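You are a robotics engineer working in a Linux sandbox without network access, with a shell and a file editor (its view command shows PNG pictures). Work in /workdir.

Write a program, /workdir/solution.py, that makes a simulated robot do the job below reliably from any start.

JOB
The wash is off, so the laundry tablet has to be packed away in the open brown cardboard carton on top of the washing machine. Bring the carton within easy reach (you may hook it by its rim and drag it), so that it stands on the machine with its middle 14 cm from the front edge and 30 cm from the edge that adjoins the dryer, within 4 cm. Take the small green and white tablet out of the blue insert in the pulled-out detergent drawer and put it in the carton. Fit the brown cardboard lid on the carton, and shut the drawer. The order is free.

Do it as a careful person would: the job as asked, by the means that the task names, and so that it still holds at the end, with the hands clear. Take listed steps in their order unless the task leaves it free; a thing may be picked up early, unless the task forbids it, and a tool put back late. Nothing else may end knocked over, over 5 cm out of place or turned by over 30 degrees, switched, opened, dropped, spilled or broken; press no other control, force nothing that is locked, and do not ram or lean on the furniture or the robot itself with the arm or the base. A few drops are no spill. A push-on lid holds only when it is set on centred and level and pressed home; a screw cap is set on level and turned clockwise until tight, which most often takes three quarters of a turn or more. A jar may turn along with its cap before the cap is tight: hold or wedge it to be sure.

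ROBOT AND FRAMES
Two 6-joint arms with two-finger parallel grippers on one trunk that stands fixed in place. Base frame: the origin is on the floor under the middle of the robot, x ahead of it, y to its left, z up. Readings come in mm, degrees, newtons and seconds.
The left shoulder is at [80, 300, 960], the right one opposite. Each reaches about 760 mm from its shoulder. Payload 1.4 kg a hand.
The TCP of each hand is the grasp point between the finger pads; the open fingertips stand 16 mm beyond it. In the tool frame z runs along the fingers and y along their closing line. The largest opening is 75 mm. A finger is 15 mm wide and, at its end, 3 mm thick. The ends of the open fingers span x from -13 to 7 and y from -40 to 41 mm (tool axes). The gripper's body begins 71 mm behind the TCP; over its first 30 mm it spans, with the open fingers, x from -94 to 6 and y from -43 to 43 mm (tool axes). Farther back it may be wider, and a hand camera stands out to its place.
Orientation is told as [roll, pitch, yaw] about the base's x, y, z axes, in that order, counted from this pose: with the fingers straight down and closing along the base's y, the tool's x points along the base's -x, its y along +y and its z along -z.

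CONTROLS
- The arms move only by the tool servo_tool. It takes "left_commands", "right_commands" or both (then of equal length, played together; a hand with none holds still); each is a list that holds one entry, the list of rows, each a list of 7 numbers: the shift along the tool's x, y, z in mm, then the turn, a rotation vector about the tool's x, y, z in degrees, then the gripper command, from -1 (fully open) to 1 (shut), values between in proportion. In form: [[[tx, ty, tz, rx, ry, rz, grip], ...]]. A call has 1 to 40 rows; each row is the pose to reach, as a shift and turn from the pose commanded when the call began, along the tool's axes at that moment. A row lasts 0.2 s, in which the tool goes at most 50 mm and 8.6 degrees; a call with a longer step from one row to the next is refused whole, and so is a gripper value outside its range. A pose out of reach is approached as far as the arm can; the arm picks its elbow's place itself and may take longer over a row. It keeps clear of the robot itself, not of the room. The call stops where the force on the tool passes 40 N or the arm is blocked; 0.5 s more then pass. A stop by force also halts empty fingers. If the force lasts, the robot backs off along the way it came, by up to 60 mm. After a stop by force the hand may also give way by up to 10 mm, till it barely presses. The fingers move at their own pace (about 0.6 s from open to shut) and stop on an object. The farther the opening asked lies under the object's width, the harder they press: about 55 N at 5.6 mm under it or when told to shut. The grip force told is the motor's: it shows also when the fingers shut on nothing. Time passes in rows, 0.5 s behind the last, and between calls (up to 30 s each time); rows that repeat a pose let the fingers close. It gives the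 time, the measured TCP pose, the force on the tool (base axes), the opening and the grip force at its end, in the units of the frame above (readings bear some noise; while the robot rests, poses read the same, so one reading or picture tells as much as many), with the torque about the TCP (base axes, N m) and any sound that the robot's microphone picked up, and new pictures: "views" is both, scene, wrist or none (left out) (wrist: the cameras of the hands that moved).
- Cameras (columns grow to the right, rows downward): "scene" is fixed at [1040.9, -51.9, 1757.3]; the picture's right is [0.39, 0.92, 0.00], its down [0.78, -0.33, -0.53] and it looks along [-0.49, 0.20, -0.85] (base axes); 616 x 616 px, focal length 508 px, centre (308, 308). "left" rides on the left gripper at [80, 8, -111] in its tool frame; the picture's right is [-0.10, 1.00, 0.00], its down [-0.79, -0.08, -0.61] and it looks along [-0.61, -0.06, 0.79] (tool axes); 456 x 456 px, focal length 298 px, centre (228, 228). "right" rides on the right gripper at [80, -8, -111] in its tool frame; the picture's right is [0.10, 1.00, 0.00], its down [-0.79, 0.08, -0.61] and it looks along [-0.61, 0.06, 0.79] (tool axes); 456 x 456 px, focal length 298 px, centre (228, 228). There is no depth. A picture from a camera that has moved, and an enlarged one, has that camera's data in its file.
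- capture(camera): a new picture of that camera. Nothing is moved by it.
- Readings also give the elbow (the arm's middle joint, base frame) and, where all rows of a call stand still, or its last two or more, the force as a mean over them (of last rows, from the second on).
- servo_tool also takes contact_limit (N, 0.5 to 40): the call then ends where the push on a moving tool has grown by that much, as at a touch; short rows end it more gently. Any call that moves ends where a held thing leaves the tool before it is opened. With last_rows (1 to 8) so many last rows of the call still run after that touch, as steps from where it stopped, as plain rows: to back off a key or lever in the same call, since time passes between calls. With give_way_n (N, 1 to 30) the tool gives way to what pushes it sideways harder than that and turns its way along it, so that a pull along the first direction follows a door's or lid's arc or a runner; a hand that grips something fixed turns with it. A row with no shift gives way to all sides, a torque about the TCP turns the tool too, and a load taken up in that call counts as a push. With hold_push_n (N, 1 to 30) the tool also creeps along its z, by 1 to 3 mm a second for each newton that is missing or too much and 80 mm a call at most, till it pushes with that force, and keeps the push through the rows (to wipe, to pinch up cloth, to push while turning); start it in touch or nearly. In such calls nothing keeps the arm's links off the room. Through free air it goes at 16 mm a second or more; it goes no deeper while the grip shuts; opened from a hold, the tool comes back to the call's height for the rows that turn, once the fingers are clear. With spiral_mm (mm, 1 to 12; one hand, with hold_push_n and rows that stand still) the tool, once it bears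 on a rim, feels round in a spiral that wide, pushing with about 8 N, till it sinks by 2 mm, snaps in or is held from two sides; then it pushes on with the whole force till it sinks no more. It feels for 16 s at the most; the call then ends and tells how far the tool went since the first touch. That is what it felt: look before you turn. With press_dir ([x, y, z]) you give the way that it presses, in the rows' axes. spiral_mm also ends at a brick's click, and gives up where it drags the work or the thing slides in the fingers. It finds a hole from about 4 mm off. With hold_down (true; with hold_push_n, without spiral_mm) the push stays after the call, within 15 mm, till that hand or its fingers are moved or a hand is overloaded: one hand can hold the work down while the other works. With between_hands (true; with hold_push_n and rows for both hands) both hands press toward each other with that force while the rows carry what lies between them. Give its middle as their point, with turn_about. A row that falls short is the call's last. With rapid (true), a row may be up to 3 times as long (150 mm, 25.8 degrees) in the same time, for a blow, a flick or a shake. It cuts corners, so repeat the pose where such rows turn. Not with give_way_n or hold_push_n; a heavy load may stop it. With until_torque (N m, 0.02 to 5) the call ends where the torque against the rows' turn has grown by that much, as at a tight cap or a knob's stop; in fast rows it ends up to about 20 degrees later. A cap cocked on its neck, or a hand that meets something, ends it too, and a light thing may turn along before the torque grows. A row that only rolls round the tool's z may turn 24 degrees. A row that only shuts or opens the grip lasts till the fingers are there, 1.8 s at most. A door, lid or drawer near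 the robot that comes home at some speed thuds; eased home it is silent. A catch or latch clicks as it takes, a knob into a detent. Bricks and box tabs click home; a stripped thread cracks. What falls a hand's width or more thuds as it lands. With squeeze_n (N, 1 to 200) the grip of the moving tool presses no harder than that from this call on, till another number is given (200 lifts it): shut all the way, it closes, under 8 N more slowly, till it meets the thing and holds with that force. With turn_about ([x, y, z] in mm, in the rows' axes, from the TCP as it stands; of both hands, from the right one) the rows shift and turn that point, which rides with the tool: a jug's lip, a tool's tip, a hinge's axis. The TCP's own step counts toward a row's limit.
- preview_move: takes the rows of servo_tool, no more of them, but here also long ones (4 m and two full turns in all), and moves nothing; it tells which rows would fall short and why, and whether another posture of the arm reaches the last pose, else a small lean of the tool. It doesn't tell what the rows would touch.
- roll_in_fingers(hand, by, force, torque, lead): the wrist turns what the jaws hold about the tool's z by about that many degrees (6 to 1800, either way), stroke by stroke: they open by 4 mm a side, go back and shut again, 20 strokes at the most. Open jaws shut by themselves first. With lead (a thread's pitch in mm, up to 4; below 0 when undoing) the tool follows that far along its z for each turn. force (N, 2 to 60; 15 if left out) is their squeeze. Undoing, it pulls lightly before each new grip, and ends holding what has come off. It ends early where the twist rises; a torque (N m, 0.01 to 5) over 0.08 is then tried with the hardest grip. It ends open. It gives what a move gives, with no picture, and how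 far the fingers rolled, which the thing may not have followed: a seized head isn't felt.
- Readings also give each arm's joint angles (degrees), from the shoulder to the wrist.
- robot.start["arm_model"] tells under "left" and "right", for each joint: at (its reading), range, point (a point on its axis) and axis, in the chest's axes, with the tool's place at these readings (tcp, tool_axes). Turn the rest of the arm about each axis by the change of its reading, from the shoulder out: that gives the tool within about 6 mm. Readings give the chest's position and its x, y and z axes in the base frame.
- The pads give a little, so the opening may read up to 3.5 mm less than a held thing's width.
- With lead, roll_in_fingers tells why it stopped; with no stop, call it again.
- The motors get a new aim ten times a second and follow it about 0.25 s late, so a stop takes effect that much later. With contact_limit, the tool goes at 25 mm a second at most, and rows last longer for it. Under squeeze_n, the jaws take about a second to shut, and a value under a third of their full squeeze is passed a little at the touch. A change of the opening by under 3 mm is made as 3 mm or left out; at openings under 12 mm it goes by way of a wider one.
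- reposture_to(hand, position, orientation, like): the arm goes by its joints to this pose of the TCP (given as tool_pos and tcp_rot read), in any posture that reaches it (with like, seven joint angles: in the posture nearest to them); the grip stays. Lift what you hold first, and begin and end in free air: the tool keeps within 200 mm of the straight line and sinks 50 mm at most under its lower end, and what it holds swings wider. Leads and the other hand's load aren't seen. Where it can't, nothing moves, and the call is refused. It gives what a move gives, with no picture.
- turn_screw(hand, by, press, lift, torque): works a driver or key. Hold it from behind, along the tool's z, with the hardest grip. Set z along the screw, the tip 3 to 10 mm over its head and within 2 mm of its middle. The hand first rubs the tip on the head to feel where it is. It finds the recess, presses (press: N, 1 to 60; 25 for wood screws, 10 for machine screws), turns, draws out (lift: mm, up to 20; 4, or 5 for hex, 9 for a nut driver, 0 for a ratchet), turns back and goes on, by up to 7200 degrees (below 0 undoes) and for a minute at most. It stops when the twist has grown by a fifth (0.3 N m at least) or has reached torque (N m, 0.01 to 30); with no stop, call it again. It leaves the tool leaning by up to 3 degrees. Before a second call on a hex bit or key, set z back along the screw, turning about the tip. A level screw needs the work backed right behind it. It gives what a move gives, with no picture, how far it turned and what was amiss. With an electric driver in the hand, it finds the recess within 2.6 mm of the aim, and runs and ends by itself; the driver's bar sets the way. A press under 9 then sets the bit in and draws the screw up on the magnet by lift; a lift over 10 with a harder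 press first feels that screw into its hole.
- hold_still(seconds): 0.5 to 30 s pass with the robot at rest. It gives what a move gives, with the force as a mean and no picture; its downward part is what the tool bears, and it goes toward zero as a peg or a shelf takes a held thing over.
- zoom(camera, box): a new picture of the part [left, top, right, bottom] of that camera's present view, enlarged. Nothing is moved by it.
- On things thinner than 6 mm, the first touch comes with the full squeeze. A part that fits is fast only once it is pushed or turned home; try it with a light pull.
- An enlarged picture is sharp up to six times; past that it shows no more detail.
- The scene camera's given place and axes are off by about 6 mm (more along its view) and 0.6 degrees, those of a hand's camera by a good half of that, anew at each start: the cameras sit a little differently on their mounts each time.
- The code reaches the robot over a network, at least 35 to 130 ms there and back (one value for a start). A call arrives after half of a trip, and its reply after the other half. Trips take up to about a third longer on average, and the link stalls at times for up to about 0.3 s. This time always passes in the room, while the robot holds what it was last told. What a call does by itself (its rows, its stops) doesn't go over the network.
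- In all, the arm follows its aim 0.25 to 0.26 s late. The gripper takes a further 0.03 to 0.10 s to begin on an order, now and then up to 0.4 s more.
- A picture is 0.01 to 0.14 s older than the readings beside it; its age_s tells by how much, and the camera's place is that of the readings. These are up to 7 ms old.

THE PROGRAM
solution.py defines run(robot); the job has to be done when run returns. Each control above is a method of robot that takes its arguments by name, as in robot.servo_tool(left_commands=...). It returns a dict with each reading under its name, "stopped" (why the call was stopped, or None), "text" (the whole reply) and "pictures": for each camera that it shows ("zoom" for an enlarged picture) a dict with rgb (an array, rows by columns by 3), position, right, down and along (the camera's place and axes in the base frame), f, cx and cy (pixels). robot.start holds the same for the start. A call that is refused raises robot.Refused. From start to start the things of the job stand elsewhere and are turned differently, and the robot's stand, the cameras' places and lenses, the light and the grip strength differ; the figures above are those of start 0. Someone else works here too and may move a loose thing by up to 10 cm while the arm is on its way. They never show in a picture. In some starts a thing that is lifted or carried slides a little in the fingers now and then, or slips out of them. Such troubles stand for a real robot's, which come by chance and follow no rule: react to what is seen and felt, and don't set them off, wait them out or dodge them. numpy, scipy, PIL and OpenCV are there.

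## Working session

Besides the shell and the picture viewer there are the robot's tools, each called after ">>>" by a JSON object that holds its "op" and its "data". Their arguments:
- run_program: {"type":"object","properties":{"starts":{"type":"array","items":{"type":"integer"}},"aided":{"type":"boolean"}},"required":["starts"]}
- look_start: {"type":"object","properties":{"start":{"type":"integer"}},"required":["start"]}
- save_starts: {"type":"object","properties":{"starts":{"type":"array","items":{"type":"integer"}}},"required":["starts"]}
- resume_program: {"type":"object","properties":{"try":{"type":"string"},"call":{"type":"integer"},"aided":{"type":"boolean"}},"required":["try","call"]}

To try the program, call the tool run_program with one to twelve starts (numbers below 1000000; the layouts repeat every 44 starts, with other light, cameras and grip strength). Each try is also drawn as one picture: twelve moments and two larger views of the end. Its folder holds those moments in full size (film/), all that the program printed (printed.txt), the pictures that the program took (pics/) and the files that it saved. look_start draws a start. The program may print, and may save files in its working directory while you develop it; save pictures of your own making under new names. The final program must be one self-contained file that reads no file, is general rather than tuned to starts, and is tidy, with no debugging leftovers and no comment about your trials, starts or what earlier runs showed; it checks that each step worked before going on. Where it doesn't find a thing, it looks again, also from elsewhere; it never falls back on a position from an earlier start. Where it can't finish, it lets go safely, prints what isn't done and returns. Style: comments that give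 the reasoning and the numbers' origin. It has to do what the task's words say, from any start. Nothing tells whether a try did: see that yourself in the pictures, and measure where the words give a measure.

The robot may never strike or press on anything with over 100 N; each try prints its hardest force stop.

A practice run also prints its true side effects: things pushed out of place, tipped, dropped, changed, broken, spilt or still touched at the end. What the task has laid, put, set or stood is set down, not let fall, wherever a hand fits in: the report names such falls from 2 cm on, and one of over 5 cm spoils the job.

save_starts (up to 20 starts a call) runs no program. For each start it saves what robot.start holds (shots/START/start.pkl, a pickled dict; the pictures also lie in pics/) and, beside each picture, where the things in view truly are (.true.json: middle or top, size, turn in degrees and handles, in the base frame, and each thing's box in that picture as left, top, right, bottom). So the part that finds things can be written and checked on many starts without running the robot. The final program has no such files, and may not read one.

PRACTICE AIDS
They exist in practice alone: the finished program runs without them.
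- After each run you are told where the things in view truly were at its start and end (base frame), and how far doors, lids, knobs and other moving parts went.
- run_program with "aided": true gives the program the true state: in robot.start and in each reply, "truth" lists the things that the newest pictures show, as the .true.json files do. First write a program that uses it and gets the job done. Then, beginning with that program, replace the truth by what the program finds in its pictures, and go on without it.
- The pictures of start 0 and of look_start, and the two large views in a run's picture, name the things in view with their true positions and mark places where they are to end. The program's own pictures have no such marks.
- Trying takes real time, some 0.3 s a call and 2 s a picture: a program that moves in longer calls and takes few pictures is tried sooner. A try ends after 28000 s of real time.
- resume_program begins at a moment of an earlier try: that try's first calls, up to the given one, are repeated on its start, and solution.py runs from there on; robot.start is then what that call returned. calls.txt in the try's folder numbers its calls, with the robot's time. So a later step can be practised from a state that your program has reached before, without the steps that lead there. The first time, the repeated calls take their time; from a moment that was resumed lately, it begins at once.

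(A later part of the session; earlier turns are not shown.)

```bash
cd /workdir; cat src/60_plan.py
```

```text
# ---------------------------------------------------------------- planning

# A plan for one hand: its cost, the arm, and the tool's poses in their order.
Plan = namedtuple("Plan", "cost arm poses")
NO_PLAN = Plan(np.inf, None, None)

WALL_GAP = 50.0                             # opening round the carton's wall: 24 mm a side
LID_GAP = 62.0                              # and round the lid's edge: 18 mm a side
LID_BITE = 19.0                             # how far the fingertips reach in under and over the lid
OVERHANG = 30.0                             # of the lid as it is laid on: the finger stays outside
PAST_TOUCH = 10.0                           # it is lowered this far past where it should meet the rim
NUDGE_GAP = 16.0                            # two tips, one over the other, can't both miss a skirt
STAND_OFF = 16.0                            # the fingertips may truly be this far ahead of their reading
NEAR_GOAL, GOOD_ENOUGH = 25.0, 32.0         # the rest of the 40 mm is for the errors of measuring
NEAR_STAGE = 17.0
ROOMY = 16.0                                # a plan that costs less has about half its margins to spare


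def cheapest(arm, paths, cost):
    if not cost.size:
        return NO_PLAN
    best = np.unravel_index(np.argmin(cost), cost.shape)
    return Plan(cost[best], arm, paths[best])


def cheapest_few(cost, most=None):
    """The places of the finite costs, the cheapest first."""
    return np.argsort(cost)[:np.isfinite(cost).sum()][:most]


def best_of(plans):
    return min(plans, key=lambda plan: plan.cost, default=NO_PLAN)


def backed(tools, back, up):
    return shift(z=up) @ tools @ shift(z=-back)


def tip_at(spots, axes, inset=0.0):
    """Tool poses that put the point inset mm behind the fingertips on the spots."""
    return moved(spots) @ axes @ shift(z=inset - TIP)


def off_axis(tools, point):
    """Degrees between a point and the axis of the hand's camera."""
    sight = placed(inverse(tools @ HAND_CAMERA), [point])[..., 0, :]
    return np.degrees(np.arccos(sight[..., 2] / norm(sight)))


def wall_grasps():
    """Pinches of the carton's walls in its frame, the TCP 13 mm under the rim, and their costs."""
    side, along, slant, roll = combinations((0, 90, 180, 270), np.linspace(-1, 1, 9), np.arange(21, 160, 6), (0, 180))
    length, width = (np.where(side % 180, CARTON[1 - i], CARTON[i]) / 2 for i in (0, 1))
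    grasps = (turn("z", side) @ shift(along * (length - 24), width - CARD / 2, CARTON[2] / 2 - 13)
              @ pointing(0, slant, roll))
    room = hand_room(grasps, hollow(np.eye(4), CARTON, CARD), WALL_GAP)
    cost = tight(room - 6, 12) + 2 * along ** 2 + np.abs(slant - 90) / 25
    return grasps[np.isfinite(cost)], cost[np.isfinite(cost)]


def lid_grasps():
    """Pinches of the lid's edge in its frame: the grasps, the way out through that edge, and costs."""
    edge, along, slant, roll = combinations((0, 90, 180, 270), (-1, -0.7, -0.35, 0, 0.35, 0.7, 1),
                                            np.arange(-45, 46, 15), (-90, 90))
    depth, length = (np.where(edge % 180, LID[1 - i], LID[i]) / 2 for i in (0, 1))
    frame = turn("z", edge)
    grasps = frame @ shift(depth, along * (length - 14)) @ pointing(180 + slant, 0, roll) @ shift(z=LID_BITE - TIP)
    out = frame[:, :3, 0].round()
    room = hand_room(askew(0 * out, OVERHANG * out) @ grasps, hollow(np.eye(4), CARTON, CARD), WIDEST)
    cost = (tight(room - 5, 6) + tight(hand_room(grasps, [(np.eye(4), LID)], LID[2], FINGERS) - 12, 10)
            + (slant / 20) ** 2 + 2 * along ** 2 + 8 * along ** 4)
    good = np.isfinite(cost)
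    return grasps[good], out[good], cost[good]


def lid_fittings(out, tilt=10):
    """The four ways (..., 4, stages, 4, 4) to lay on the lid held toward out, in the carton's frame.

    It leans to one side by more than the skirt's height and comes down 14 mm beyond that wall, till
    its far skirt has surely met the rim.  It is tilted down about that, so that the side skirt gets
    a deep hold, and drawn 8 mm past the touch, which pulls the carton square.  Then it is levelled
    while the pull goes on, so that the other skirt passes its wall.
    """
    lean, beyond, fall, over_rim = np.array([(25, 14, 10, 38), (25, 14, 10, -PAST_TOUCH), (25, 14, tilt, -1),
                                             (25, -8, tilt, -1), (0, -22, tilt, tilt - SKIRT)]).T[..., None]
    out = out[..., None, None, :] * np.array([1, 1, -1, -1])[:, None, None]
    side = np.cross([0, 0, 1], out) * np.array([1, -1, 1, -1])[:, None, None]
    lids = askew(fall * out + lean * side, OVERHANG * out + beyond * side)
    return shift(z=(over_rim + SKIRT - fall)[:, 0]) @ lids @ turn("z", np.array([[0], [0], [180], [180]]))


def fitting_sides(carton, lids):
    """For one such way, the carton's side that the lid overhangs, and that which it leans to at first."""
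    first, last = (inverse(carton) @ lids[[0, -1]])[:, :3, 3] * [1, 1, 0]
    side = ((first - last) / norm(first - last)).round()
    return np.cross([0, 0, 1], side) * np.sign(np.cross([0, 0, 1], side) @ last), side


class Planner:
    """Searches hand poses and places for the things.  It moves nothing."""

    def __init__(self, scene, arms):
        self.scene, self.arms = scene, list(arms.values())
        self.wall_grasps, self.lid_grasps = wall_grasps(), lid_grasps()

    def on_machine(self, x, y, height, yaw):
        """Upright poses at places in the machine's frame; the yaw counts in the base frame."""
        x, y = np.broadcast_arrays(x, y)
        return standing(*placed(self.scene.machine, np.stack([x, y, 0 * x + height], -1)).T, yaw)

    def rest(self, arm):
        """Folded poses clear of the work, those first that hide the least of it from the camera."""
        scene = self.scene
        swing, shoulder, elbow = combinations(np.arange(-100, 101, 20.0), (-50, -30, -15), (80, 105, 130))
        joints = np.stack([swing, shoulder, elbow, 0 * swing + 70, 0 * swing, 0 * swing], -1)
        x, y, z = combinations(np.linspace(LEFT - 40, RIGHT - 40, 9), np.linspace(-40, BACK - 20, 9), (TOP - 40, RIM))
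        work = placed(scene.machine, np.stack([x, y, z], -1))
        centres, radii = arm_balls(arm.hand, joints, WIDEST)
        # The other arm needs the room over the top and along its edges, and that where its forearm crosses.
        rooms = [block((LEFT - 80, -40, TOP - 40), (RIGHT, BACK - 100, RIM + 150), scene.machine),
                 block((150, -250, TOP), (600, 250, RIM + 200))]
        apart = (distance_to(rooms, centres) - radii).min(-1)
        cost = (200 * scene.hidden(centres, radii, work) + np.abs(swing) / 25 + np.maximum(80 - apart, 0) / 8
                + tight(arm.clearance(joints, scene.blocks(arm), WIDEST) - 25, 30) + tight(joint_slack(joints), 30))
        return arm_frames(arm.hand, joints[cheapest_few(cost)])[3]

    # -- sliding and dragging

    def slide(self, way):
        """A shut fingertip on the lid, which is to go a way: its poses from pressing to lifting."""
        scene = self.scene
        x, y = combinations(np.linspace(-1, 1, 5) * (LID[0] / 2 - 22), np.linspace(-1, 1, 5) * (LID[1] / 2 - 20))
        borne = np.array([scene.footing(way[[0, len(way) // 2, -1]], LID, load).min() for load in zip(x, y)])
        spots, cost = np.stack([x, y, 0 * x + LID[2] / 2], -1), np.hypot(x, y) / 12 + tight(borne - 15, 25)
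        if scene.covered and len(way) > 1:
            # Friction alone hardly moves the shut carton, so the tip had best hang over its trailing edge.
            back = (inverse(way[-1]) @ way[0])[:3, 3] * [1, 1, 0]
            rays = placed(turn("z", np.arange(-30, 31, 10)), [back / norm(back)])[:, 0]
            reach = np.abs(rays / (LID / 2 + 13))
            square = np.abs(back / norm(back))[np.argmax(reach, -1)]
            spots = np.vstack([spots, rays / reach.max(-1)[:, None] + [0, 0, LID[2] / 2 - 5]])
            cost = np.append(cost + 100, np.abs(np.arange(-30, 31, 10)) / 4 + tight(square - 0.6, 0.4))
        spot, aside, dip, roll = combinations(cheapest_few(cost), (-25, 0, 25), (78, 65, 52, 40, 31, 24), (0, 90, -90))
        spots = np.swapaxes(placed(way, spots[spot]), 0, 1)
        cost = cost[spot] + ((78 - dip) / 14) ** 2 + np.abs(aside) / 25 + np.abs(roll) / 45
        plans = []
        for arm in self.arms:
            heading = bearing(arm.hand, spots[:, len(way) // 2]) + aside
            touch = tip_at(spots, pointing(heading, dip, roll)[:, None])
            paths = np.concatenate([shift(z=40) @ touch[:, :1], touch, shift(z=30) @ touch[:, -1:]], 1)
            bent = tip_at(spots[:, 0], pointing(heading, dip - 6, roll))        # the wrist gives as it presses
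            above = hand_room(bent, [(way[0], LID)], 0, FINGER_ENDS)
            blocks = scene.blocks(arm, lid=False, carton=not scene.covered)
            plans.append(cheapest(arm, paths, cost + tight(above - 3, 10)
                                  + arm.rate(paths, blocks, 0, 12, skip=FINGER_ENDS)))
        return best_of(plans)

    def drag(self, way):
        """A pinch of the carton's wall that takes it a way: its poses from above it to above it."""
        grasps, cost = self.wall_grasps
        held = way @ grasps[:, None]
        paths = np.concatenate([backed(held[:, :1], 40, 35), held, backed(held[:, -1:], 40, 35)], 1)
        return best_of(cheapest(arm, paths, cost + arm.rate(paths, self.scene.blocks(arm, carton=False), WALL_GAP, 12))
                       for arm in self.arms)

    # -- the tablet

    def peek(self, point):
        """A pose from which a hand's camera looks down on a point, as steeply as the arm allows."""
        plans = []
        for arm in self.arms:
            back, aside, height, dip, roll = combinations(np.arange(0, 201, 40), (-60, 0, 60), (170, 230, 290),
                                                          np.arange(30, 121, 15), (0, 60, -60, 100, -100))
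            frame = moved(point) @ turn("z", bearing(arm.hand, point))
            tools = frame @ shift(-back, aside, height) @ pointing(0, dip, roll) @ moved(-HAND_CAMERA[:3, 3])
            low = placed(inverse(tools @ HAND_CAMERA), [point])[:, 0, 1] > 0        # where the fingers are in the way
            cost = (40 * np.hypot(back, aside) / height + tight(27 - off_axis(tools, point), 12)
                    + height / 100 + 20 * low)
            tools, cost = tools[np.isfinite(cost), None], cost[np.isfinite(cost)]
            plans.append(cheapest(arm, tools, cost + arm.rate(tools, self.scene.blocks(arm), WIDEST, 25)))
        return best_of(plans)

    def pick_tablet(self, arm, tablet):
        """Above the tablet and round it, the tips 2 mm over the floor; with the width taken and the play."""
        scene = self.scene
        way, skew, dip, lean = combinations((0, 90, 180, 270), (-24, -12, 0, 12, 24),
                                            np.arange(40, 115, 6), (-12, 0, 12))
        size = np.abs(turn("z", -yaw_of(tablet)) @ tablet)[:3, :3] @ TABLET         # as it lies
        floor = tablet[2, 3] - size[2] / 2
        grasps = tip_at([*tablet[:2, 3], floor + 9], pointing(yaw_of(tablet) + way + skew, dip) @ turn("x", lean), 7)
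        paths = np.stack([backed(grasps, 30, 35), backed(grasps, 12, 14), grasps], 1)
        cost = (skew / 12) ** 2 + (lean / 6) ** 2 + ((dip - 90) / 20) ** 2
        # The floor that the tablet lies on is meant to be neared, so the blocks end below it.
        blocks = [(pose @ shift(z=-12) if abs(pose[2, 3] + size[2] / 2 - floor) < 4 else pose, size)
                  for pose, size in scene.blocks(arm)]
        options = []
        for across, play in itertools.product((0, 1), (26, 20, 15)):
            chosen = way % 180 == 90 * (1 - across)
            rating = arm.rate(paths[chosen], blocks, size[across] + play, 2) + (26 - play) ** 2 / 20
            options.append((cheapest(arm, paths[chosen], cost[chosen] + rating), size[across], play))
        return min(options, key=lambda option: option[0].cost)

    def put_tablet(self, arm, carton, gap, margin=0.0):
        """From above the rim down to the carton's floor.  Far out the hand has to come in flatter."""
        walls = hollow(carton, CARTON, CARD)[:4]
        x, y, aside, dip, roll = combinations(np.linspace(-60, 60, 7), np.linspace(-26, 26, 5), np.linspace(-30, 30, 5),
                                              (46, 52, 58, 65, 74, 84), np.linspace(-90, 90, 9))
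        spots = placed(carton, np.stack([x, y, 0 * x + CARD + 18 - CARTON[2] / 2], -1))
        frames = moved(spots) @ turn("z", bearing(arm.hand, spots) + aside)
        ends = frames @ pointing(0, dip, roll) @ shift(z=7 - TIP)
        cost = arm.rate(ends[:, None], [], gap, 0, margin) + np.hypot(x, y) / 30 + np.abs(roll) / 45
        able = np.isfinite(cost)
        cost[able] += tight(hand_room(ends[able], walls, gap) - 8 - margin, 15)
        i, back, flatter = combinations(cheapest_few(cost, 40), (0, 25, 50), (0, 12, 24, 36))
        up = np.linspace(1, 0, 5)[:, None]
        paths = np.swapaxes(frames[i] @ shift(-back * up, 0, 114 * up) @ pointing(0, dip[i] - flatter * up, roll[i])
                            @ shift(z=7 - TIP), 0, 1)
        cost = (cost[i] / 2 + flatter / 14 + tight(hand_room(paths, walls, gap).min(-1) - 8 - margin, 15)
                + arm.rate(paths, self.scene.blocks(arm, carton=False), gap, 10, margin, FINGER_ENDS))
        return cheapest(arm, paths, cost)

    def relay_tablet(self, pick, gap, other):
        """From above down to a free place on the machine's top where the other hand can take it."""
        scene, arm = self.scene, pick.arm
        x, y, yaw = combinations(np.arange(LEFT + 45, RIGHT - 40, 25), np.arange(SHOULDER + 45, 400, 25),
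                                 np.arange(0, 360, 20))
        places = self.on_machine(x, y, TOP + TABLET[2] / 2, yaw)
        things = [(scene.carton, CARTON), (scene.lid, LID)] + [scene.soap] * (scene.soap is not None)
        cost = (tight(distance_to(things, places[:, :3, 3]) - 45, 40)
                + tight(640 - norm(places[:, :2, 3] - arm_base(other.hand)[:2]), 250))
        places, cost = places[np.isfinite(cost)], cost[np.isfinite(cost)]
        paths = shift(z=np.array([55, 25, 3])) @ (places @ inverse(scene.tablet) @ pick.poses[-1])[:, None]
        cost += arm.rate(paths, scene.blocks(arm), gap, 10, skip=FINGERS)
        for i in cheapest_few(cost, 30):
            if self.pick_tablet(other, places[i])[0].cost < 25:
                return paths[i]
        return None

    def packing_way(self, pickers, relay=None):
        """A way for the carton to a place near its goal where the tablet can be set down in it."""
        scene = self.scene
        stage = scene.local(scene.stage)
        x, y, twist = combinations(stage[0] + np.arange(-224, 161, 32), stage[1] + np.arange(-64, 241, 32),
                                   (0, -30, 30, -60, 60))
        places = self.on_machine(x, y, TOP + CARTON[2] / 2, yaw_of(scene.carton) + twist)
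        reach = np.min([norm(places[:, :2, 3] - arm_base(arm.hand)[:2]) for arm, _ in pickers], 0)
        cost = (np.minimum(scene.off_stage(places), 60) / 6 + scene.off_stage(places) / 60 + np.abs(twist) / 15
                + norm(places[:, :2, 3] - scene.carton[:2, 3]) / 60 + tight(640 - reach, 90)
                + tight(scene.footing(places, CARTON) - 40, 20)
                + tight(footprint_gap(places, CARTON, scene.lid, LID) - 15, 15))
        if relay is not None:
            cost += tight(footprint_gap(places, CARTON, relay[-1], 0 * TABLET) - 55, 20)
        for i in cheapest_few(cost, 200):
            way = scene.way(scene.carton, places[i], CARTON, (scene.lid, LID))
            puts = (self.put_tablet(arm, places[i], gap, 3).cost < ROOMY + 4 for arm, gap in pickers)
            if way is not None and any(puts) and np.isfinite(self.drag(way[:6]).cost):
                return way
        return None

    def clearing_way(self):
        """A way for the lid to the machine's front left, where it leaves the carton room."""
        scene = self.scene
        x, y = combinations(np.arange(-60, 41, 20.0), np.arange(170, 300, 20.0))
        places = self.on_machine(x, y, TOP + LID[2] / 2, yaw_of(scene.lid))
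        cost = x / 4 + y / 8 + tight(scene.footing(places, LID) - 35, 20)
        for i in cheapest_few(cost):
            if norm(places[i, :2, 3] - scene.lid[:2, 3]) < 30:
                break
            way = scene.way(scene.lid, places[i], LID, (scene.carton, CARTON))
            if way is not None and np.isfinite(self.slide(way[:6]).cost):
                return way
        return None

    # -- the drawer

    def push_drawer(self):
        """A shut fingertip on the panel, beside or over the handle: before it, on it, and home."""
        scene = self.scene
        spot, aside, dip, roll = combinations(range(3), range(-70, 71, 10), range(0, 71, 10), range(-90, 91, 30))
        x, z = np.array([(-64, 790), (0, 801), (64, 790)])[spot].T
        axes = pointing(90 + aside, dip, roll)
        home = scene.machine @ tip_at(np.stack([x, 0 * x + PANEL_FACE + DRAWER_TRAVEL, z], -1), axes)
        back = np.array([scene.drawer_out + 30, scene.drawer_out, scene.drawer_out / 2, 0])
        paths = moved(-back[:, None] * scene.machine[:3, 1]) @ home[:, None]
        # A push across the fingers bends the soft wrist, so they should point along the runners.
        cost = 40 * (1 - axes[:, 1, 2]) + np.abs(x) / 40 + np.abs(roll) / 90
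        cost += tight(hand_room(home, scene.drawer_blocks(0)[1:], 0) - 3, 8)
        cost += tight(hand_room(home, [scene.body], 0, FINGER_ENDS) - 6, 15)
        paths, cost = paths[np.isfinite(cost)], cost[np.isfinite(cost)]
        ratings = [arm.rate(paths, scene.blocks(arm, drawer=False), 0, 6, skip=FINGER_ENDS) for arm in self.arms]
        return best_of(cheapest(arm, paths, cost + rating) for arm, rating in zip(self.arms, ratings))

    # -- the lid

    def lid_picks(self, arm, lids, margin):
        """For each place of the lid and each grasp: the poses to look from, to be seen over the lid, before
        it, on it and lifted; and a cost.  Till both cameras have looked, the fingers stay above the machine."""
        grasps, _, cost = self.lid_grasps
        dips = np.array([3.0, 12.0])
        tools = shift(z=3) @ lids[:, None, None] @ grasps[:, None] @ turn("x", np.outer(grasps[:, 2, 1], dips))
        inward = lids[:, None, None, :3, 3] - tools[..., :3, 3]
        shown = moved(22 * inward / norm(inward)[..., None]) @ backed(tools, 0, 62)
        paths = np.stack([backed(tools, 50, 50), shown, backed(tools, 45, 0), tools, backed(tools, 0, 85)], -3)
        rating = np.full(tools.shape[:3], np.inf)
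        over = self.scene.inset((tools @ shift(z=TIP))[..., :3, 3]) < -8
        blocks = self.scene.blocks(arm, lid=False, carton=False)
        rating[over] = 2 * arm.rate(paths[over], blocks, LID_GAP, 3 + margin, margin)
        # The robot refuses to near its beam, and the hand's error may add 20 mm toward that.
        rating += dips / 4 + 2 * tight(hand_room(paths[..., 2:4, :, :], [block(*BEAM)], LID_GAP).min(-1) - 25, 30)
        best = np.argmin(rating, -1)
        return np.take_along_axis(paths, best[..., None, None, None, None], 2)[:, :, 0], rating.min(-1) + cost

    def nudge(self, carton, lid, out, length):
        """Fingertips that push the lid's skirt on one side in by a length: clear of it, close, and done."""
        along, aside, dip, roll = combinations((-0.25, 0, 0.25), np.arange(-165, 181, 15),
                                               (4, 12, 22, 34, 48, 62, 76), (-90, 90))
        cost = 60 * along ** 2 + (dip / 28) ** 2
        # A lid that is turned on the carton is pushed toward the end that stands out.
        along = np.clip(along - 0.15 * wrapped(yaw_of(lid) - yaw_of(carton), 180), -0.7, 0.7)
        inward = -carton[:3, :3] @ out
        lid = lid @ turn("z", 180 * (lid[:3, 0] @ carton[:3, 0] < 0))
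        spots = placed(lid, (out + along[:, None] * np.cross([0, 0, 1], out)) * LID / 2)
        axes = pointing(np.degrees(np.arctan2(inward[1], inward[0])) + aside, dip, roll)
        # Fingers that come from the side or from above touch with their flanks.
        askance = 1 - axes[:, :3, 2] @ inward
        touch = tip_at(spots - np.outer(10 * np.minimum(askance, 1), inward), axes)
        paths = moved(np.outer((-2 * STAND_OFF, -STAND_OFF, length), inward)) @ touch[:, None]
        cost += 12 * askance + tight(1.35 - askance, 0.3) + 15 * (off_axis(paths[:, 0], lid[:3, 3]) > 60)
        cost += tight(hand_room(touch, [(lid, LID), (carton, CARTON)], NUDGE_GAP, FINGER_ENDS) - 5, 10)
        paths, cost = paths[np.isfinite(cost)], cost[np.isfinite(cost)]
        return best_of(cheapest(arm, paths, cost + arm.rate(paths, self.scene.blocks(arm, carton=False, lid=False),
                                                            NUDGE_GAP, 14)) for arm in self.arms)

    def seating_way(self, sides):
        """A way for the lid, still askew and taking the carton along, to where a low side can be reached."""
        scene = self.scene
        x, y = combinations(np.arange(-20, 280, 30.0), np.arange(160, 470, 30.0))
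        places = self.on_machine(x, y, TOP + CARTON[2] / 2, yaw_of(scene.carton))
        on_carton, steps = inverse(scene.carton) @ scene.lid, (inverse(scene.carton) @ places)[:, :3, 3]
        # Moved toward a low side, the lid would slide off.
        cost = (norm(steps) / 20 + tight(scene.footing(places, CARTON) - 45, 20)
                + tight(0.3 * norm(steps) - (steps @ np.transpose(sides)).max(-1), 1))
        for i in cheapest_few(cost):
            cost[i] += min(self.nudge(places[i], places[i] @ on_carton, side, 20).cost for side in sides)
        ways = (scene.way(scene.carton, places[i], CARTON, None) for i in cheapest_few(cost))
        return next((way @ on_carton for way in ways if way is not None), None)

    def lay_lid(self, arm, grasp, carton):
        """The lid's poses while it is laid on, so that it can be pushed home; None if there are none."""
        grasps, outs, _ = self.lid_grasps
        best, least = None, np.inf
        blocks = self.scene.blocks(arm, carton=False, lid=False)
        for tilt, way in itertools.product((18, 14, 10), range(4)):
            lids = carton @ lid_fittings(outs[grasp], tilt)[way]
            cost = arm.rate((lids @ grasps[grasp])[None], blocks, LID[2], 6)[0] - tilt
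            if cost < least:
                out, side = fitting_sides(carton, lids)
                after = carton @ moved(-18 * side - 8 * out)
                home, spare = (self.nudge(after, after @ askew(SKIRT * low, OVERHANG * low), low, OVERHANG).cost
                               for low in (out, side))
                cost += home + min(spare / 2, 8) + self.scene.off_goal(after) / 4
            if cost < least:
                best, least = lids, cost
        return best

    def yielding_way(self, lid):
        """A way for the carton to the nearest place where it lets the lid pass to a pose."""
        scene = self.scene
        passage = scene.way(scene.lid, lid, LID, None)
        if passage is None:
            return None
        x, y = combinations(np.arange(100, 361, 20.0), np.arange(160, 461, 20.0))
        places = self.on_machine(x, y, TOP + CARTON[2] / 2, yaw_of(scene.carton))
        cost = (norm(places[:, :2, 3] - scene.carton[:2, 3]) / 10 + tight(scene.footing(places, CARTON) - 40, 10)
                + tight(footprint_gap(passage[:, None], LID, places, CARTON).min(0) - 20, 15))
        ways = (scene.way(scene.carton, places[i], CARTON, (scene.lid, LID)) for i in cheapest_few(cost, 25))
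        return next((way for way in ways if way is not None and np.isfinite(self.drag(way).cost)), None)

    def lid_plans(self):
        """Where lid and carton should stand for one grasp to take the lid up and put it on.

        Yields the pick and the two places, the cheapest first; a place is None where the thing
        can stay.  Places yet to be reached get wider margins, since they are reached only roughly.
        """
        scene = self.scene
        grasps, outs, _ = self.lid_grasps
        x, y = np.hstack([combinations(np.arange(-50, 151, 20.0), np.arange(124, 185, 10.0)),
                          combinations(np.arange(-77, -20, 10.0), np.arange(190, 460, 30.0))])
        lids = self.on_machine(x, y, TOP + LID[2] / 2, yaw_of(scene.lid))
        # A slide of a few mm would be lost in the arm's softness.
        worthwhile = (scene.footing(lids, LID) >= 23) & (norm(lids[:, :2, 3] - scene.lid[:2, 3]) > 15)
        lids = np.concatenate([[scene.lid], lids[worthwhile]])
        lid_cost = 20 + norm(lids[:, :2, 3] - scene.lid[:2, 3]) / 60 + tight(scene.footing(lids, LID) - 21, 20)
        lid_cost += [25 * (scene.way(scene.lid, lid, LID, (scene.carton, CARTON)) is None) for lid in lids]
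        lid_cost[0] = tight(scene.footing(scene.lid, LID) - 4, 1)
        # Failing all places at the stage, the lid is put on elsewhere and the shut carton moved.
        stage = scene.stage
        ring = [(0, 0), *itertools.product((10, 28, 56, 90, 130), range(0, 360, 60))]
        spot, twist = combinations(range(len(ring)), np.arange(-90, 90, 15.0))
        radius, way = np.array(ring)[spot].T
        spots = (moved(stage) @ turn("z", yaw_of(scene.machine) + way) @ shift(radius, 0, CARTON[2] / 2))[:, :3, 3]
        cartons = np.concatenate([[scene.carton], standing(*spots.T, yaw_of(scene.carton) + twist)])
        off = scene.off_stage(cartons)
        carton_cost = (np.append(0, 20 + np.abs(twist) / 8) + off / 4 + 45 * (off > NEAR_STAGE)
                       + np.maximum(scene.beyond_goal(cartons), 0) + tight(scene.footing(cartons, CARTON) - 40, 10))
        apart = footprint_gap(lids[:, None], LID, cartons, CARTON) - 12
        apart[0, 0] += 8
        base = lid_cost[:, None] + carton_cost + tight(apart, 10)

        options = []
        for arm in self.arms:
            picks, pick_cost = (np.concatenate(parts) for parts in
                                zip(self.lid_picks(arm, lids[:1], 0), self.lid_picks(arm, lids[1:], 4)))
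            useful = cheapest_few(pick_cost.min(0), 70)
            if not len(useful):
                continue
            fittings = lid_fittings(outs[useful])[:, :, (0, 1, 4)]
            paths = cartons[:, None, None, None] @ fittings @ grasps[useful, None, None]
            slack = np.append(0, np.full(len(cartons) - 1, 6))[:, None, None]
            fit_cost = arm.rate(paths, [scene.body], LID[2], 8, slack).min(-1)
            total = pick_cost[:, None, useful] + fit_cost
            for i, j in np.argwhere(np.isfinite(base + total.min(-1))):
                g = useful[np.argmin(total[i, j])]
                options.append((Plan(base[i, j] + total[i, j].min(), arm, picks[i, g]), g, i, j))
        for pick, g, i, j in sorted(options, key=lambda option: option[0].cost):
            yield pick, g, lids[i] if i else None, cartons[j] if j else None
```

```bash
cd /workdir; cat src/40_motion.py; grep -n "def " src/50_scene.py; sed -n '/def finger_error/,/^    def [a-z_]*(self.*):$/p' src/50_scene.py | head -60
```

```text
# ---------------------------------------------------------------- moving

def tight(margin, roomy):
    """The cost of a margin: 0 from roomy on, 10 at none, infinite below."""
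    return np.where(margin >= 0, 10 * np.maximum(1 - margin / roomy, 0) ** 2, np.inf)


class Link:
    """The robot, and its latest readings."""

    def __init__(self, robot):
        self.robot, self.readings = robot, robot.start

    def call(self, name, **arguments):
        try:
            reply = getattr(self.robot, name)(**arguments)
        except self.robot.Refused as refusal:
            raise Setback(f"{name} was refused: {refusal}")
        if "left_tool_pos" in reply:
            self.readings = reply
        return reply


class Arm:
    """One arm.  Rows count from the commanded pose, which isn't read back, so it is kept here."""

    def __init__(self, link, hand):
        self.link, self.hand = link, hand
        self.aim, self.gap = self.pose, min(self.opening, WIDEST)
        self.load = np.zeros((0, 4))        # balls in the tool's frame that fill what is carried
        self.trail = [self.aim]             # the poses commanded since the hand was last in free air
        self.shunned = np.zeros((0, 6))     # joints at which something went wrong

    @property
    def pose(self):
        roll, pitch, yaw = self.link.readings[self.hand + "_tcp_rot"]
        return (moved(self.link.readings[self.hand + "_tool_pos"])
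                @ turn("z", yaw) @ turn("y", pitch) @ turn("x", roll) @ DOWN)

    @property
    def opening(self):
        return self.link.readings[self.hand + "_finger_gap"]

    @property
    def force(self):
        return np.array(self.link.readings[self.hand + "_wrist_force"])

    @property
    def holding(self):
        return self.gap == 0 and self.opening > 1.3         # a 3 mm card reads about 2 between the pads

    def shun(self):
        """Later plans keep away from this posture if they can."""
        self.shunned = np.vstack([self.shunned, arm_joints(self.hand, self.pose)])

    def failure(self, reason, kind=Setback):
        """A setback to be raised, for which this posture is to blame."""
        self.shun()
        return kind(reason)

    def balls(self):
        return arm_balls(self.hand, arm_joints(self.hand, self.pose), self.opening)

    def hull(self):
        """The arm as blocks, for the other one to keep clear of; the robot won't let that within 50 mm."""
        swing = turn("z", arm_joints(self.hand, self.pose)[0])
        centres, radii = self.balls()
        low, high = (placed(inverse(swing), centres) + side * (radii[:, None] + 50) for side in (-1, 1))
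        return [block(low[limb].min(0), high[limb].max(0), swing) for limb in LIMBS]

    def play(self, poses, **options):
        """Runs through the poses, one a row, and gives the last reply."""
        # A row beyond the arm's stretch would end the call, so it is drawn in.
        poses = arm_frames(self.hand, arm_joints(self.hand, np.array(poses)))[3]
        for first in range(0, len(poses), 40):
            part = poses[first:first + 40]
            steps = inverse(self.aim) @ part
            rows = np.column_stack([steps[:, :3, 3], Rotation.from_matrix(steps[:, :3, :3]).as_rotvec(degrees=True),
                                    np.full(len(part), 1 - 2 * self.gap / WIDEST)])
            reply = self.link.call("servo_tool", **{self.hand + "_commands": [rows.tolist()]}, **options)
            fell_short = "out of reach" in reply["text"] and norm(part[-1, :3, 3] - self.pose[:3, 3]) > 35
            if reply["stopped"] or fell_short:
                self.aim = self.pose
                raise self.failure(reply["stopped"] or "the hand fell short", Stopped)
            self.aim = part[-1]
            self.trail += list(part)
        return reply

    def glide(self, *goals, pace=10.0):
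        """Goes straight from pose to pose, by pace mm a row at most."""
        poses = [self.aim]
        for goal in goals:
            start, step = poses[-1], step_between(poses[-1], goal)
            count = int(max(norm(step[:3]) / pace, norm(step[3:]) / min(pace / 4, 7))) + 1
            poses += [nudged(start, step * (i + 1) / count) for i in range(count)]
        return self.play(poses[1:])

    def offset(self, goal):
        """The command for a goal near by: it keeps the present lead of the command over the tool."""
        return nudged(goal, step_between(self.pose, self.aim))

    def settle(self, goal, within=2.5, at_worst=13.0):
        """Takes out what the soft joints left over; far out and loaded they sag by up to 25 mm."""
        for _ in range(3):
            miss = step_between(self.pose, goal)
            if norm(miss[:3]) < within and norm(miss[3:]) < within / 2:
                return
            aim = nudged(self.aim, 0.85 * miss)
            lead = aim[:3, 3] - goal[:3, 3]
            self.glide(moved(lead * (32 / max(norm(lead), 32) - 1)) @ aim)
        if norm(goal[:3, 3] - self.pose[:3, 3]) > at_worst:
            raise self.failure("something holds the hand back")

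    def reach(self, *goals, **limits):
        """Goes slowly through poses near by and settles on the last."""
        self.glide(*(self.offset(goal) for goal in goals), pace=8)
        self.settle(goals[-1], **limits)

    def grip(self, gap, **options):
        self.gap = gap
        return self.play([self.aim], **options)

    def clearance(self, joints, blocks, gap, skip=()):
        """The least distance of the arm from the blocks."""
        centres, radii = arm_balls(self.hand, joints, gap)
        radii[list(skip)] = -1000
        return (distance_to(blocks, centres) - radii).min(-1)

    def laden_clearances(self, joints, blocks):
        """The distance from each block, with the fingers as they are and with what they carry."""
        centres, radii = arm_balls(self.hand, joints, self.gap)
        centres = np.concatenate([centres, placed(arm_frames(self.hand, joints)[3], self.load[:, :3])], -2)
        radii = np.append(radii, self.load[:, 3])
        return np.stack([(distance_to([one], centres) - radii).min(-1) for one in blocks], -1)

    def rate(self, paths, blocks, gap, spare, slack=0.0, skip=()):
        """A cost for each path (..., poses, 4, 4): 0 if it is roomy, infinite if it can't be run.

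        It needs spare mm to all blocks and slack degrees to all joint limits.
        """
        joints = arm_joints(self.hand, paths)
        free = joint_slack(joints).min(-1) - slack
        able = (free > 0) & (np.abs(np.diff(joints, axis=-2)).max((-2, -1), initial=0) < 70)
        cost = np.where(able, tight(free, 20), np.inf)
        for failed in self.shunned:
            cost += 20 * (np.abs(joints - failed).max(-1) < 10).any(-1)
        if blocks and able.any():
            cost[able] += tight(self.clearance(joints[able], blocks, gap, skip).min(-1) - spare, 15)
        return cost

    def routes(self, start, goal):
        """Ways from joints to joints, the likeliest first: straight up and over, swung over, at random."""
        heights = np.array([0, 40, 80, 130])
        raised = arm_joints(self.hand, shift(z=heights) @ arm_frames(self.hand, np.array([[start], [goal]]))[3])
        for a, b in sorted(itertools.product(range(len(heights)), repeat=2), key=sum):
            yield np.array([start, raised[0, a], raised[1, b], goal])
        lift = np.array([0, -1.0, 0, 0, 0, 0])
        for a, b in sorted(itertools.product((0, 10, 18, 30, 45), repeat=2), key=sum):
            yield np.array([start, start + a * lift, goal + b * lift, goal])
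        rng = np.random.default_rng(0)
        for width in np.linspace(5, 35, 400):
            yield np.array([start, *(end + width * (lift + 0.7 * rng.normal(size=6)) for end in (start, goal)), goal])

    def clear_route(self, goal, blocks):
        """A route with 35 mm to spare, for sag and error, or else the roomiest.  A block that is nearer
        than that at the start or the goal only has to be left behind steadily."""
        ends = arm_joints(self.hand, np.array([self.aim, goal]))
        spare = self.laden_clearances(ends, blocks)
        low, high = np.minimum(JOINT_LOW, ends.min(0)), np.maximum(JOINT_HIGH, ends.max(0))
        best, most = None, 5.0
        for tried, route in enumerate(self.routes(*ends)):
            route = np.clip(route, low, high)
            joints = np.concatenate([np.linspace(a, b, int(np.abs(b - a).max() / 1.5) + 2)
                                     for a, b in zip(route, route[1:])])
            if joint_slack(joints).min() < min(joint_slack(ends).min(), 0) - 1:
                continue
            tips = arm_frames(self.hand, joints)[3][:, :3, 3]
            way = np.cumsum(np.append(0, norm(np.diff(tips, axis=0))))[:, None]
            due = np.minimum(spare[0] + 0.1 * way, spare[1] + 0.1 * (way[-1] - way)) - 4
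            clear = self.laden_clearances(joints, blocks)
            room = clear.min(initial=np.inf, where=clear < due)
            if room > most:
                best, most = route, room
            if most >= max(35 - tried / 5, 18):
                break
        if best is None:
            raise Setback(f"the {self.hand} arm has no clear way")
        return best

    def travel(self, goal, blocks, pace=36.0):
        """Goes to a pose through free air."""
        route = self.clear_route(goal, blocks)
        rows = []
        for a, b in zip(route, route[1:]):
            count = 1
            while np.abs(b - a).max() > 0.01:
                leg = arm_frames(self.hand, np.linspace(a, b, count + 1))[3]
                steps = np.array([step_between(p, q) for p, q in zip(leg, leg[1:])])
                if norm(steps[:, :3]).max() < pace and norm(steps[:, 3:]).max() < pace / 4.5:
                    rows += [*leg[1:], leg[-1]]             # the repeated row keeps the corner
                    break
                count += 1
        try:
            self.play(rows or [goal])
        finally:
            self.trail = [self.aim]
12:def levelled(pose, size):
16:def displacement(a, b):
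24:    def __init__(self, link, arms):
34:    def view(self, picture):
40:    def wide_view(self):
45:    def close_view(self, point, radius):
54:    def hand_view(self, arm):
64:    def hidden(self, centres, radii, points):
75:    def find_box(self, view, size, beside=(), hiding=()):
90:    def locate(self):
113:    def sight_boxes(self):
118:    def sight_soap(self):
127:    def survey(self):
136:    def find_apart(self):
150:    def find_covered(self):
154:    def measure_covered(self, guesses):
168:    def fit_on_top(self, view, cartons):
184:    def covered(self):
187:    def low_sides(self):
193:    def seated(self):
196:    def measure(self, guess, size, spread, others=(), behind=()):
203:    def measure_held(self, tool, held, **around):
212:    def shape(self, thing):
221:    def hand_error(self, arm, view, thing, point):
238:    def finger_error(self, tool, gap):
259:    def stands_still(self, thing):
272:    def find_carton(self, lid=None):
281:    def follow_lid(self, step):
291:    def sight_tablet(self, view, least=0.25):
307:    def find_tablet(self):
320:    def check_drawer(self):
328:    def note_tablet(self, seen):
335:    def local(self, points):
338:    def inset(self, points):
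343:    def on_top(self, point):
346:    def on_lid(self, point):
349:    def in_drawer(self, point):
353:    def footing(self, poses, size, load=(0.0, 0.0)):
367:    def way(self, start, end, size, other):
387:    def off_goal(self, poses):
391:    def stage(self):
398:    def off_stage(self, poses):
401:    def beyond_goal(self, poses):
407:    def body(self):
410:    def drawer_blocks(self, out):
420:    def blocks(self, arm, carton=True, lid=True, drawer=True):
    def finger_error(self, tool, gap):
        """How far beside a pose the fingers truly are, seen from above as grey on the lid's tan top.

        The hand's camera sees the lid nearly edge on, so it tells heights well but distances badly.
        A poor match gives no correction.
        """
        fingers = [placed(tool, (FINGER_CORNERS + [0, gap / 2, 0]) * [1, side, 1]) for side in (-1, 1)]
        tip = min((finger[0] for finger in fingers), key=lambda corner: corner[2])
        view = self.close_view(tip, 100)
        view.cover[:] = np.inf
        model = np.float32(view.silhouette(fingers[0]) | view.silhouette(fingers[1]))
        near = np.any([view.outline(moved(finger[0]), [70, 70, 0]) for finger in fingers], 0)
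        grey = -view.cardboard(1.0) * (near & view.outline(self.lid @ shift(z=LID[2] / 2), (LID - 8) * [1, 1, 0]))
        reach = int(24 * view.focal / view.depth(tip))
        match = cv2.matchTemplate(np.pad(np.float32(grey), reach), model, cv2.TM_CCORR).ravel()
        steps = np.stack(combinations(*2 * [np.arange(-reach, reach + 1)])[::-1], -1)
        best = np.argmax(match - 0.15 * norm(steps) ** 2)
        error = view.on_level(view.pixels(tip) + steps[best], tip[2]) - tip
        print("dbg finger", error.round(1), round(match[best] / ((grey > 0).sum() + 1), 2))
        return error * (match[best] > 0.6 * (grey > 0).sum())

    def stands_still(self, thing):
```

```bash
cd /workdir; sed -n '/def measure_held/,/def finger_error/p' src/50_scene.py | head -90; cat dev/ed.py; cat dev/wrap.py; grep -n "desc(" dev/plansim.py
```

```text
    def measure_held(self, tool, held, **around):
        """The lid in a hand that holds it about so; its skirt's foot and top edge are easily mixed up."""
        guess = tool @ held
        pose, support = fit_box_loosely(self.close_view(guess[:3, 3], 165), guess, LID, HELD_SPREAD,
                                        inverse(held)[:3, 3], np.outer((0, -12, 12), (0, 0, 1)), **around)
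        if support < SURE - 0.05:
            raise Setback("the lid isn't to be seen in the hand")
        return pose

    def shape(self, thing):
        """A thing as a box to be fitted: its pose, its size, its outline's look, and what may lie behind."""
        if thing == "tablet":               # its green half, less the round edges, is bluer than its ground
            return self.tablet @ shift(z=TABLET[2] / 4), TABLET * [1, 1, 0.5] - 1.2, BLUE_EDGE, []
        return {"carton": (self.carton, CARTON, TAN_EDGE, [(self.lid, LID)]),
                "lid": (self.lid, LID, TAN_EDGE, [(self.carton, CARTON)]),
                "insert": (self.insert, INSERT, BLUE_EDGE, []),
                "drawer": (*self.drawer_blocks(self.drawer_out)[0], BRIGHT_EDGE, [])}[thing]

    def hand_error(self, arm, view, thing, point):
        """How far beside a point on a thing the hand has to aim to meet it; also trues the view.

        The hand's camera shares the error of the arm's readings, up to 20 mm at the fingertips, so
        it sees the thing where the readings have to go.  An unsure fit gives no correction.
        """
        pose, size, look, behind = self.shape(thing)
        pivot = placed(inverse(pose) @ arm.pose, [[0, 0, -HAND_LENGTH / 2]])[0]
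        steps = 11 * np.array([(0, 0), (1, 0), (-1, 0), (0, 1), (0, -1)]) @ view.camera[:3, :2].T
        # The lid has a dark seam just under its top edge, so only its outline is trusted.
        seen, support = fit_box_loosely(view, pose, size, ARM_SPREAD, pivot, steps,
                                        look=look, behind=behind, creases=thing != "lid")
        error = seen @ inverse(pose) if support > 0.5 else np.eye(4)
        print("fix", thing, round(support, 2), (placed(seen @ inverse(pose), [point])[0] - point).round())
        view.camera = inverse(error) @ view.camera
        return placed(error, [point])[0] - point

    def finger_error(self, tool, gap):
def sub(f,a,b,n=1):
    f='/workdir/'+f; s=open(f).read(); assert s.count(a)>=1,(f,a); open(f,'w').write(s.replace(a,b,n))
def between(f,a,b,new):
    f='/workdir/'+f; s=open(f).read(); i=s.index(a); j=s.index(b,i) if b else len(s); open(f,'w').write(s[:i]+new+s[j:])
H,A,V,M,S,P,J=('src/'+n+'.py' for n in '10_head 20_arm 30_vision 40_motion 50_scene 60_plan 70_job'.split())
"development wrapper: logs the calls, the steps and the truth; restores the state on a resume"
import sys,pickle,glob,os,time,traceback
import numpy as np
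import sol
from sol import *
np.set_printoptions(linewidth=220,suppress=True)
NAMES={'keepsake box':'carton','keepsake box lid':'lid','laundry tablet':'tablet','washing machine detergent drawer':'drawer','detergent insert':'insert','laundry soap bar':'soap'}
class Proxy:
    def __init__(s,robot): s.r=robot; s.start=robot.start; s.Refused=robot.Refused; s.log=[]; s.T={}; s.n=0; s.job=None; s.note(robot.start); s.trace=open('trace.txt','w')
    def note(s,r):
        ch=[]
        for t in r.get('truth',[]) or []:
            k=NAMES.get(t['name'])
            if k:
                v=(t.get('centre'),t.get('yaw'),t.get('tilt'))
                if k not in s.T or v!=(s.T[k].get('centre'),s.T[k].get('yaw'),s.T[k].get('tilt')): ch.append(f"{k} {v}")
                s.T[k]=t
        return ch
    def __getattr__(s,name):
        def f(**k):
            r=getattr(s.r,name)(**k); s.n+=1; s.log.append((name,k,r)); ch=s.note(r)
            who=[x.name for x in traceback.extract_stack() if x.filename.endswith('sol.py')][2:-1]
            line=f"{s.n} {'.'.join(who)} "
            for h in HANDS:
                if h+'_commands' in k:
                    extra=[l for l in r['text'].split('\n') if not l.startswith(('left_','right_','chest','time_s')) and 'joints allow' not in l]
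                    line+=f"{h[0]} x{len(k[h+'_commands'][0])} t{r['time_s']} {r[h+'_tool_pos']} {r[h+'_tcp_rot']} F{r[h+'_wrist_force']} gap {r[h+'_finger_gap']} {r[h+'_grip_force']} {r['stopped'] or ''} {extra or ''}"
            print(line,*ch,file=s.trace,flush=True)
            return r
        return f
def err(p,t,period=180):
    if p is None or t is None: return None
    return np.append(p[:3,3]-t['centre'],wrapped(yaw_of(p)-t['yaw'],period)).round(1).tolist()
def where(sc,p): return None if p is None else f"({sc.local(p[:3,3])[0]:.0f},{sc.local(p[:3,3])[1]:.0f},{wrapped(yaw_of(p)-yaw_of(sc.machine),180):.0f})"
SC=('mounts','camera_error','white','machine','carton','lid','soap','insert','tablet','drawer_out','packed')
def run(robot,verbose=True,prepare=None):
    P=Proxy(robot); job=Job(P); sc=job.scene; states={}
    ns=job.next_step; steps=[]; notes=open('notes.txt','w')
    def note(*a):
        print(*a,file=notes,flush=True); print('#',*a,file=P.trace,flush=True)
        if str(a[0]).startswith(('Setback','Done','Not')): steps.append('<'+' '.join(map(str,a)).replace('Setback: ','')[:90]+'>')
    sol.print=note
    def key(r): return (round(r['time_s'],1),*r['left_tool_pos'],*r['right_tool_pos'])
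    def next_step():
        states[key(job.link.readings)]=pickle.dumps(({k:getattr(sc,k) for k in SC},{k:v for k,v in job.__dict__.items() if k not in('link','arms','scene','planner','next_step','get_bearings')},{h:(a.aim,a.gap) for h,a in job.arms.items()}))
        pickle.dump(states,open('states.pkl','wb'))
        t=time.process_time(); st=ns()
        e=' '.join(f"{k}{err(getattr(sc,k),P.T.get(k))}" for k in ('carton','lid','tablet') if k in P.T and not(k=='tablet' and sc.packed))
        d=''
        if st and len(st)>1 and isinstance(st[1],Plan) and st[1].arm:
            d=f"{st[1].arm.hand} c{st[1].cost:.0f} dip{np.degrees(np.arcsin(-st[1].poses[1][2,2])):.0f}"
            if len(st)>2 and isinstance(st[2],np.ndarray) and st[2].ndim==3: d+=' to '+where(sc,st[2][-1])
        steps.append(f"{st[0].__name__.split('_')[0] if st else 'end'}{P.n}")
        note(f"[{P.n}] C{where(sc,sc.carton)} L{where(sc,sc.lid)} {e} -> {st and st[0].__name__} {d} {time.process_time()-t:.0f}s")
        return st
    job.next_step=next_step
    if robot.start['time_s']>1 and not getattr(prepare,'own',0):
        best=(1e9,None)
        for f in sorted(glob.glob('/workdir/runs/*/states.pkl')):
            for k,v in pickle.load(open(f,'rb')).items():
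                d=np.abs(np.subtract(k,key(robot.start))).sum()
                if d<=best[0]: best=(d,v,f)
        print('state',round(best[0],1),best[2],key(robot.start))
        a,b,c=pickle.loads(best[1]); sc.__dict__.update(a); job.__dict__.update(b)
        for h in c: job.arms[h].aim,job.arms[h].gap=c[h]
    if prepare: prepare(job)
    try: job.work()
    finally:
        print(*steps)
        for n,k,r in P.log:
            for p in r.get('pictures',{}).values(): p['rgb']=np.asarray(p['rgb'],np.uint8)
        pickle.dump(P.log,open('log.pkl','wb'))
16:def desc(plan,k):
35:        if name=='drag_carton': sc.carton=rough(a[1][-1]); out.append(f"drag {len(a[1])} {where(sc,a[1][-1])} {desc(a[0],1)}")
36:        if name=='slide_lid': sc.lid=rough(a[1][-1]); out.append(f"slide {len(a[1])} {where(sc,a[1][-1])} {desc(a[0],1)}")
38:            t=a[3][-1]@inverse(a[0].poses[-1])@sc.tablet; sc.tablet=rough(levelled(t,TABLET)); out.append(f"RELAY {where(sc,t)} {desc(a[0],-1)}"); continue
39:        if name=='pack_tablet': sc.packed=True; out.append(f"pick w{a[1]:.0f}+{a[2]} {desc(a[0],-1)} put {desc(j.planner.put_tablet(a[0].arm,sc.carton,a[1]+16),-1)}")
41:            sc.drawer_out=0; out.append("drawer "+(desc(a[0],-1)+f" v{(sc.machine[:3,1]@a[0].poses[-1][:3,2]):.2f}" if a[0].arm else 'FAIL'))
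42:        if name=='put_lid_on': out.append(f"LID {desc(a[0],3)} off {sc.off_goal(sc.carton):.0f} G{j.planner.lid_grasps[0][a[1]][:2,3].round()} {nud(j,a[0].arm,a[1])}"); break
```

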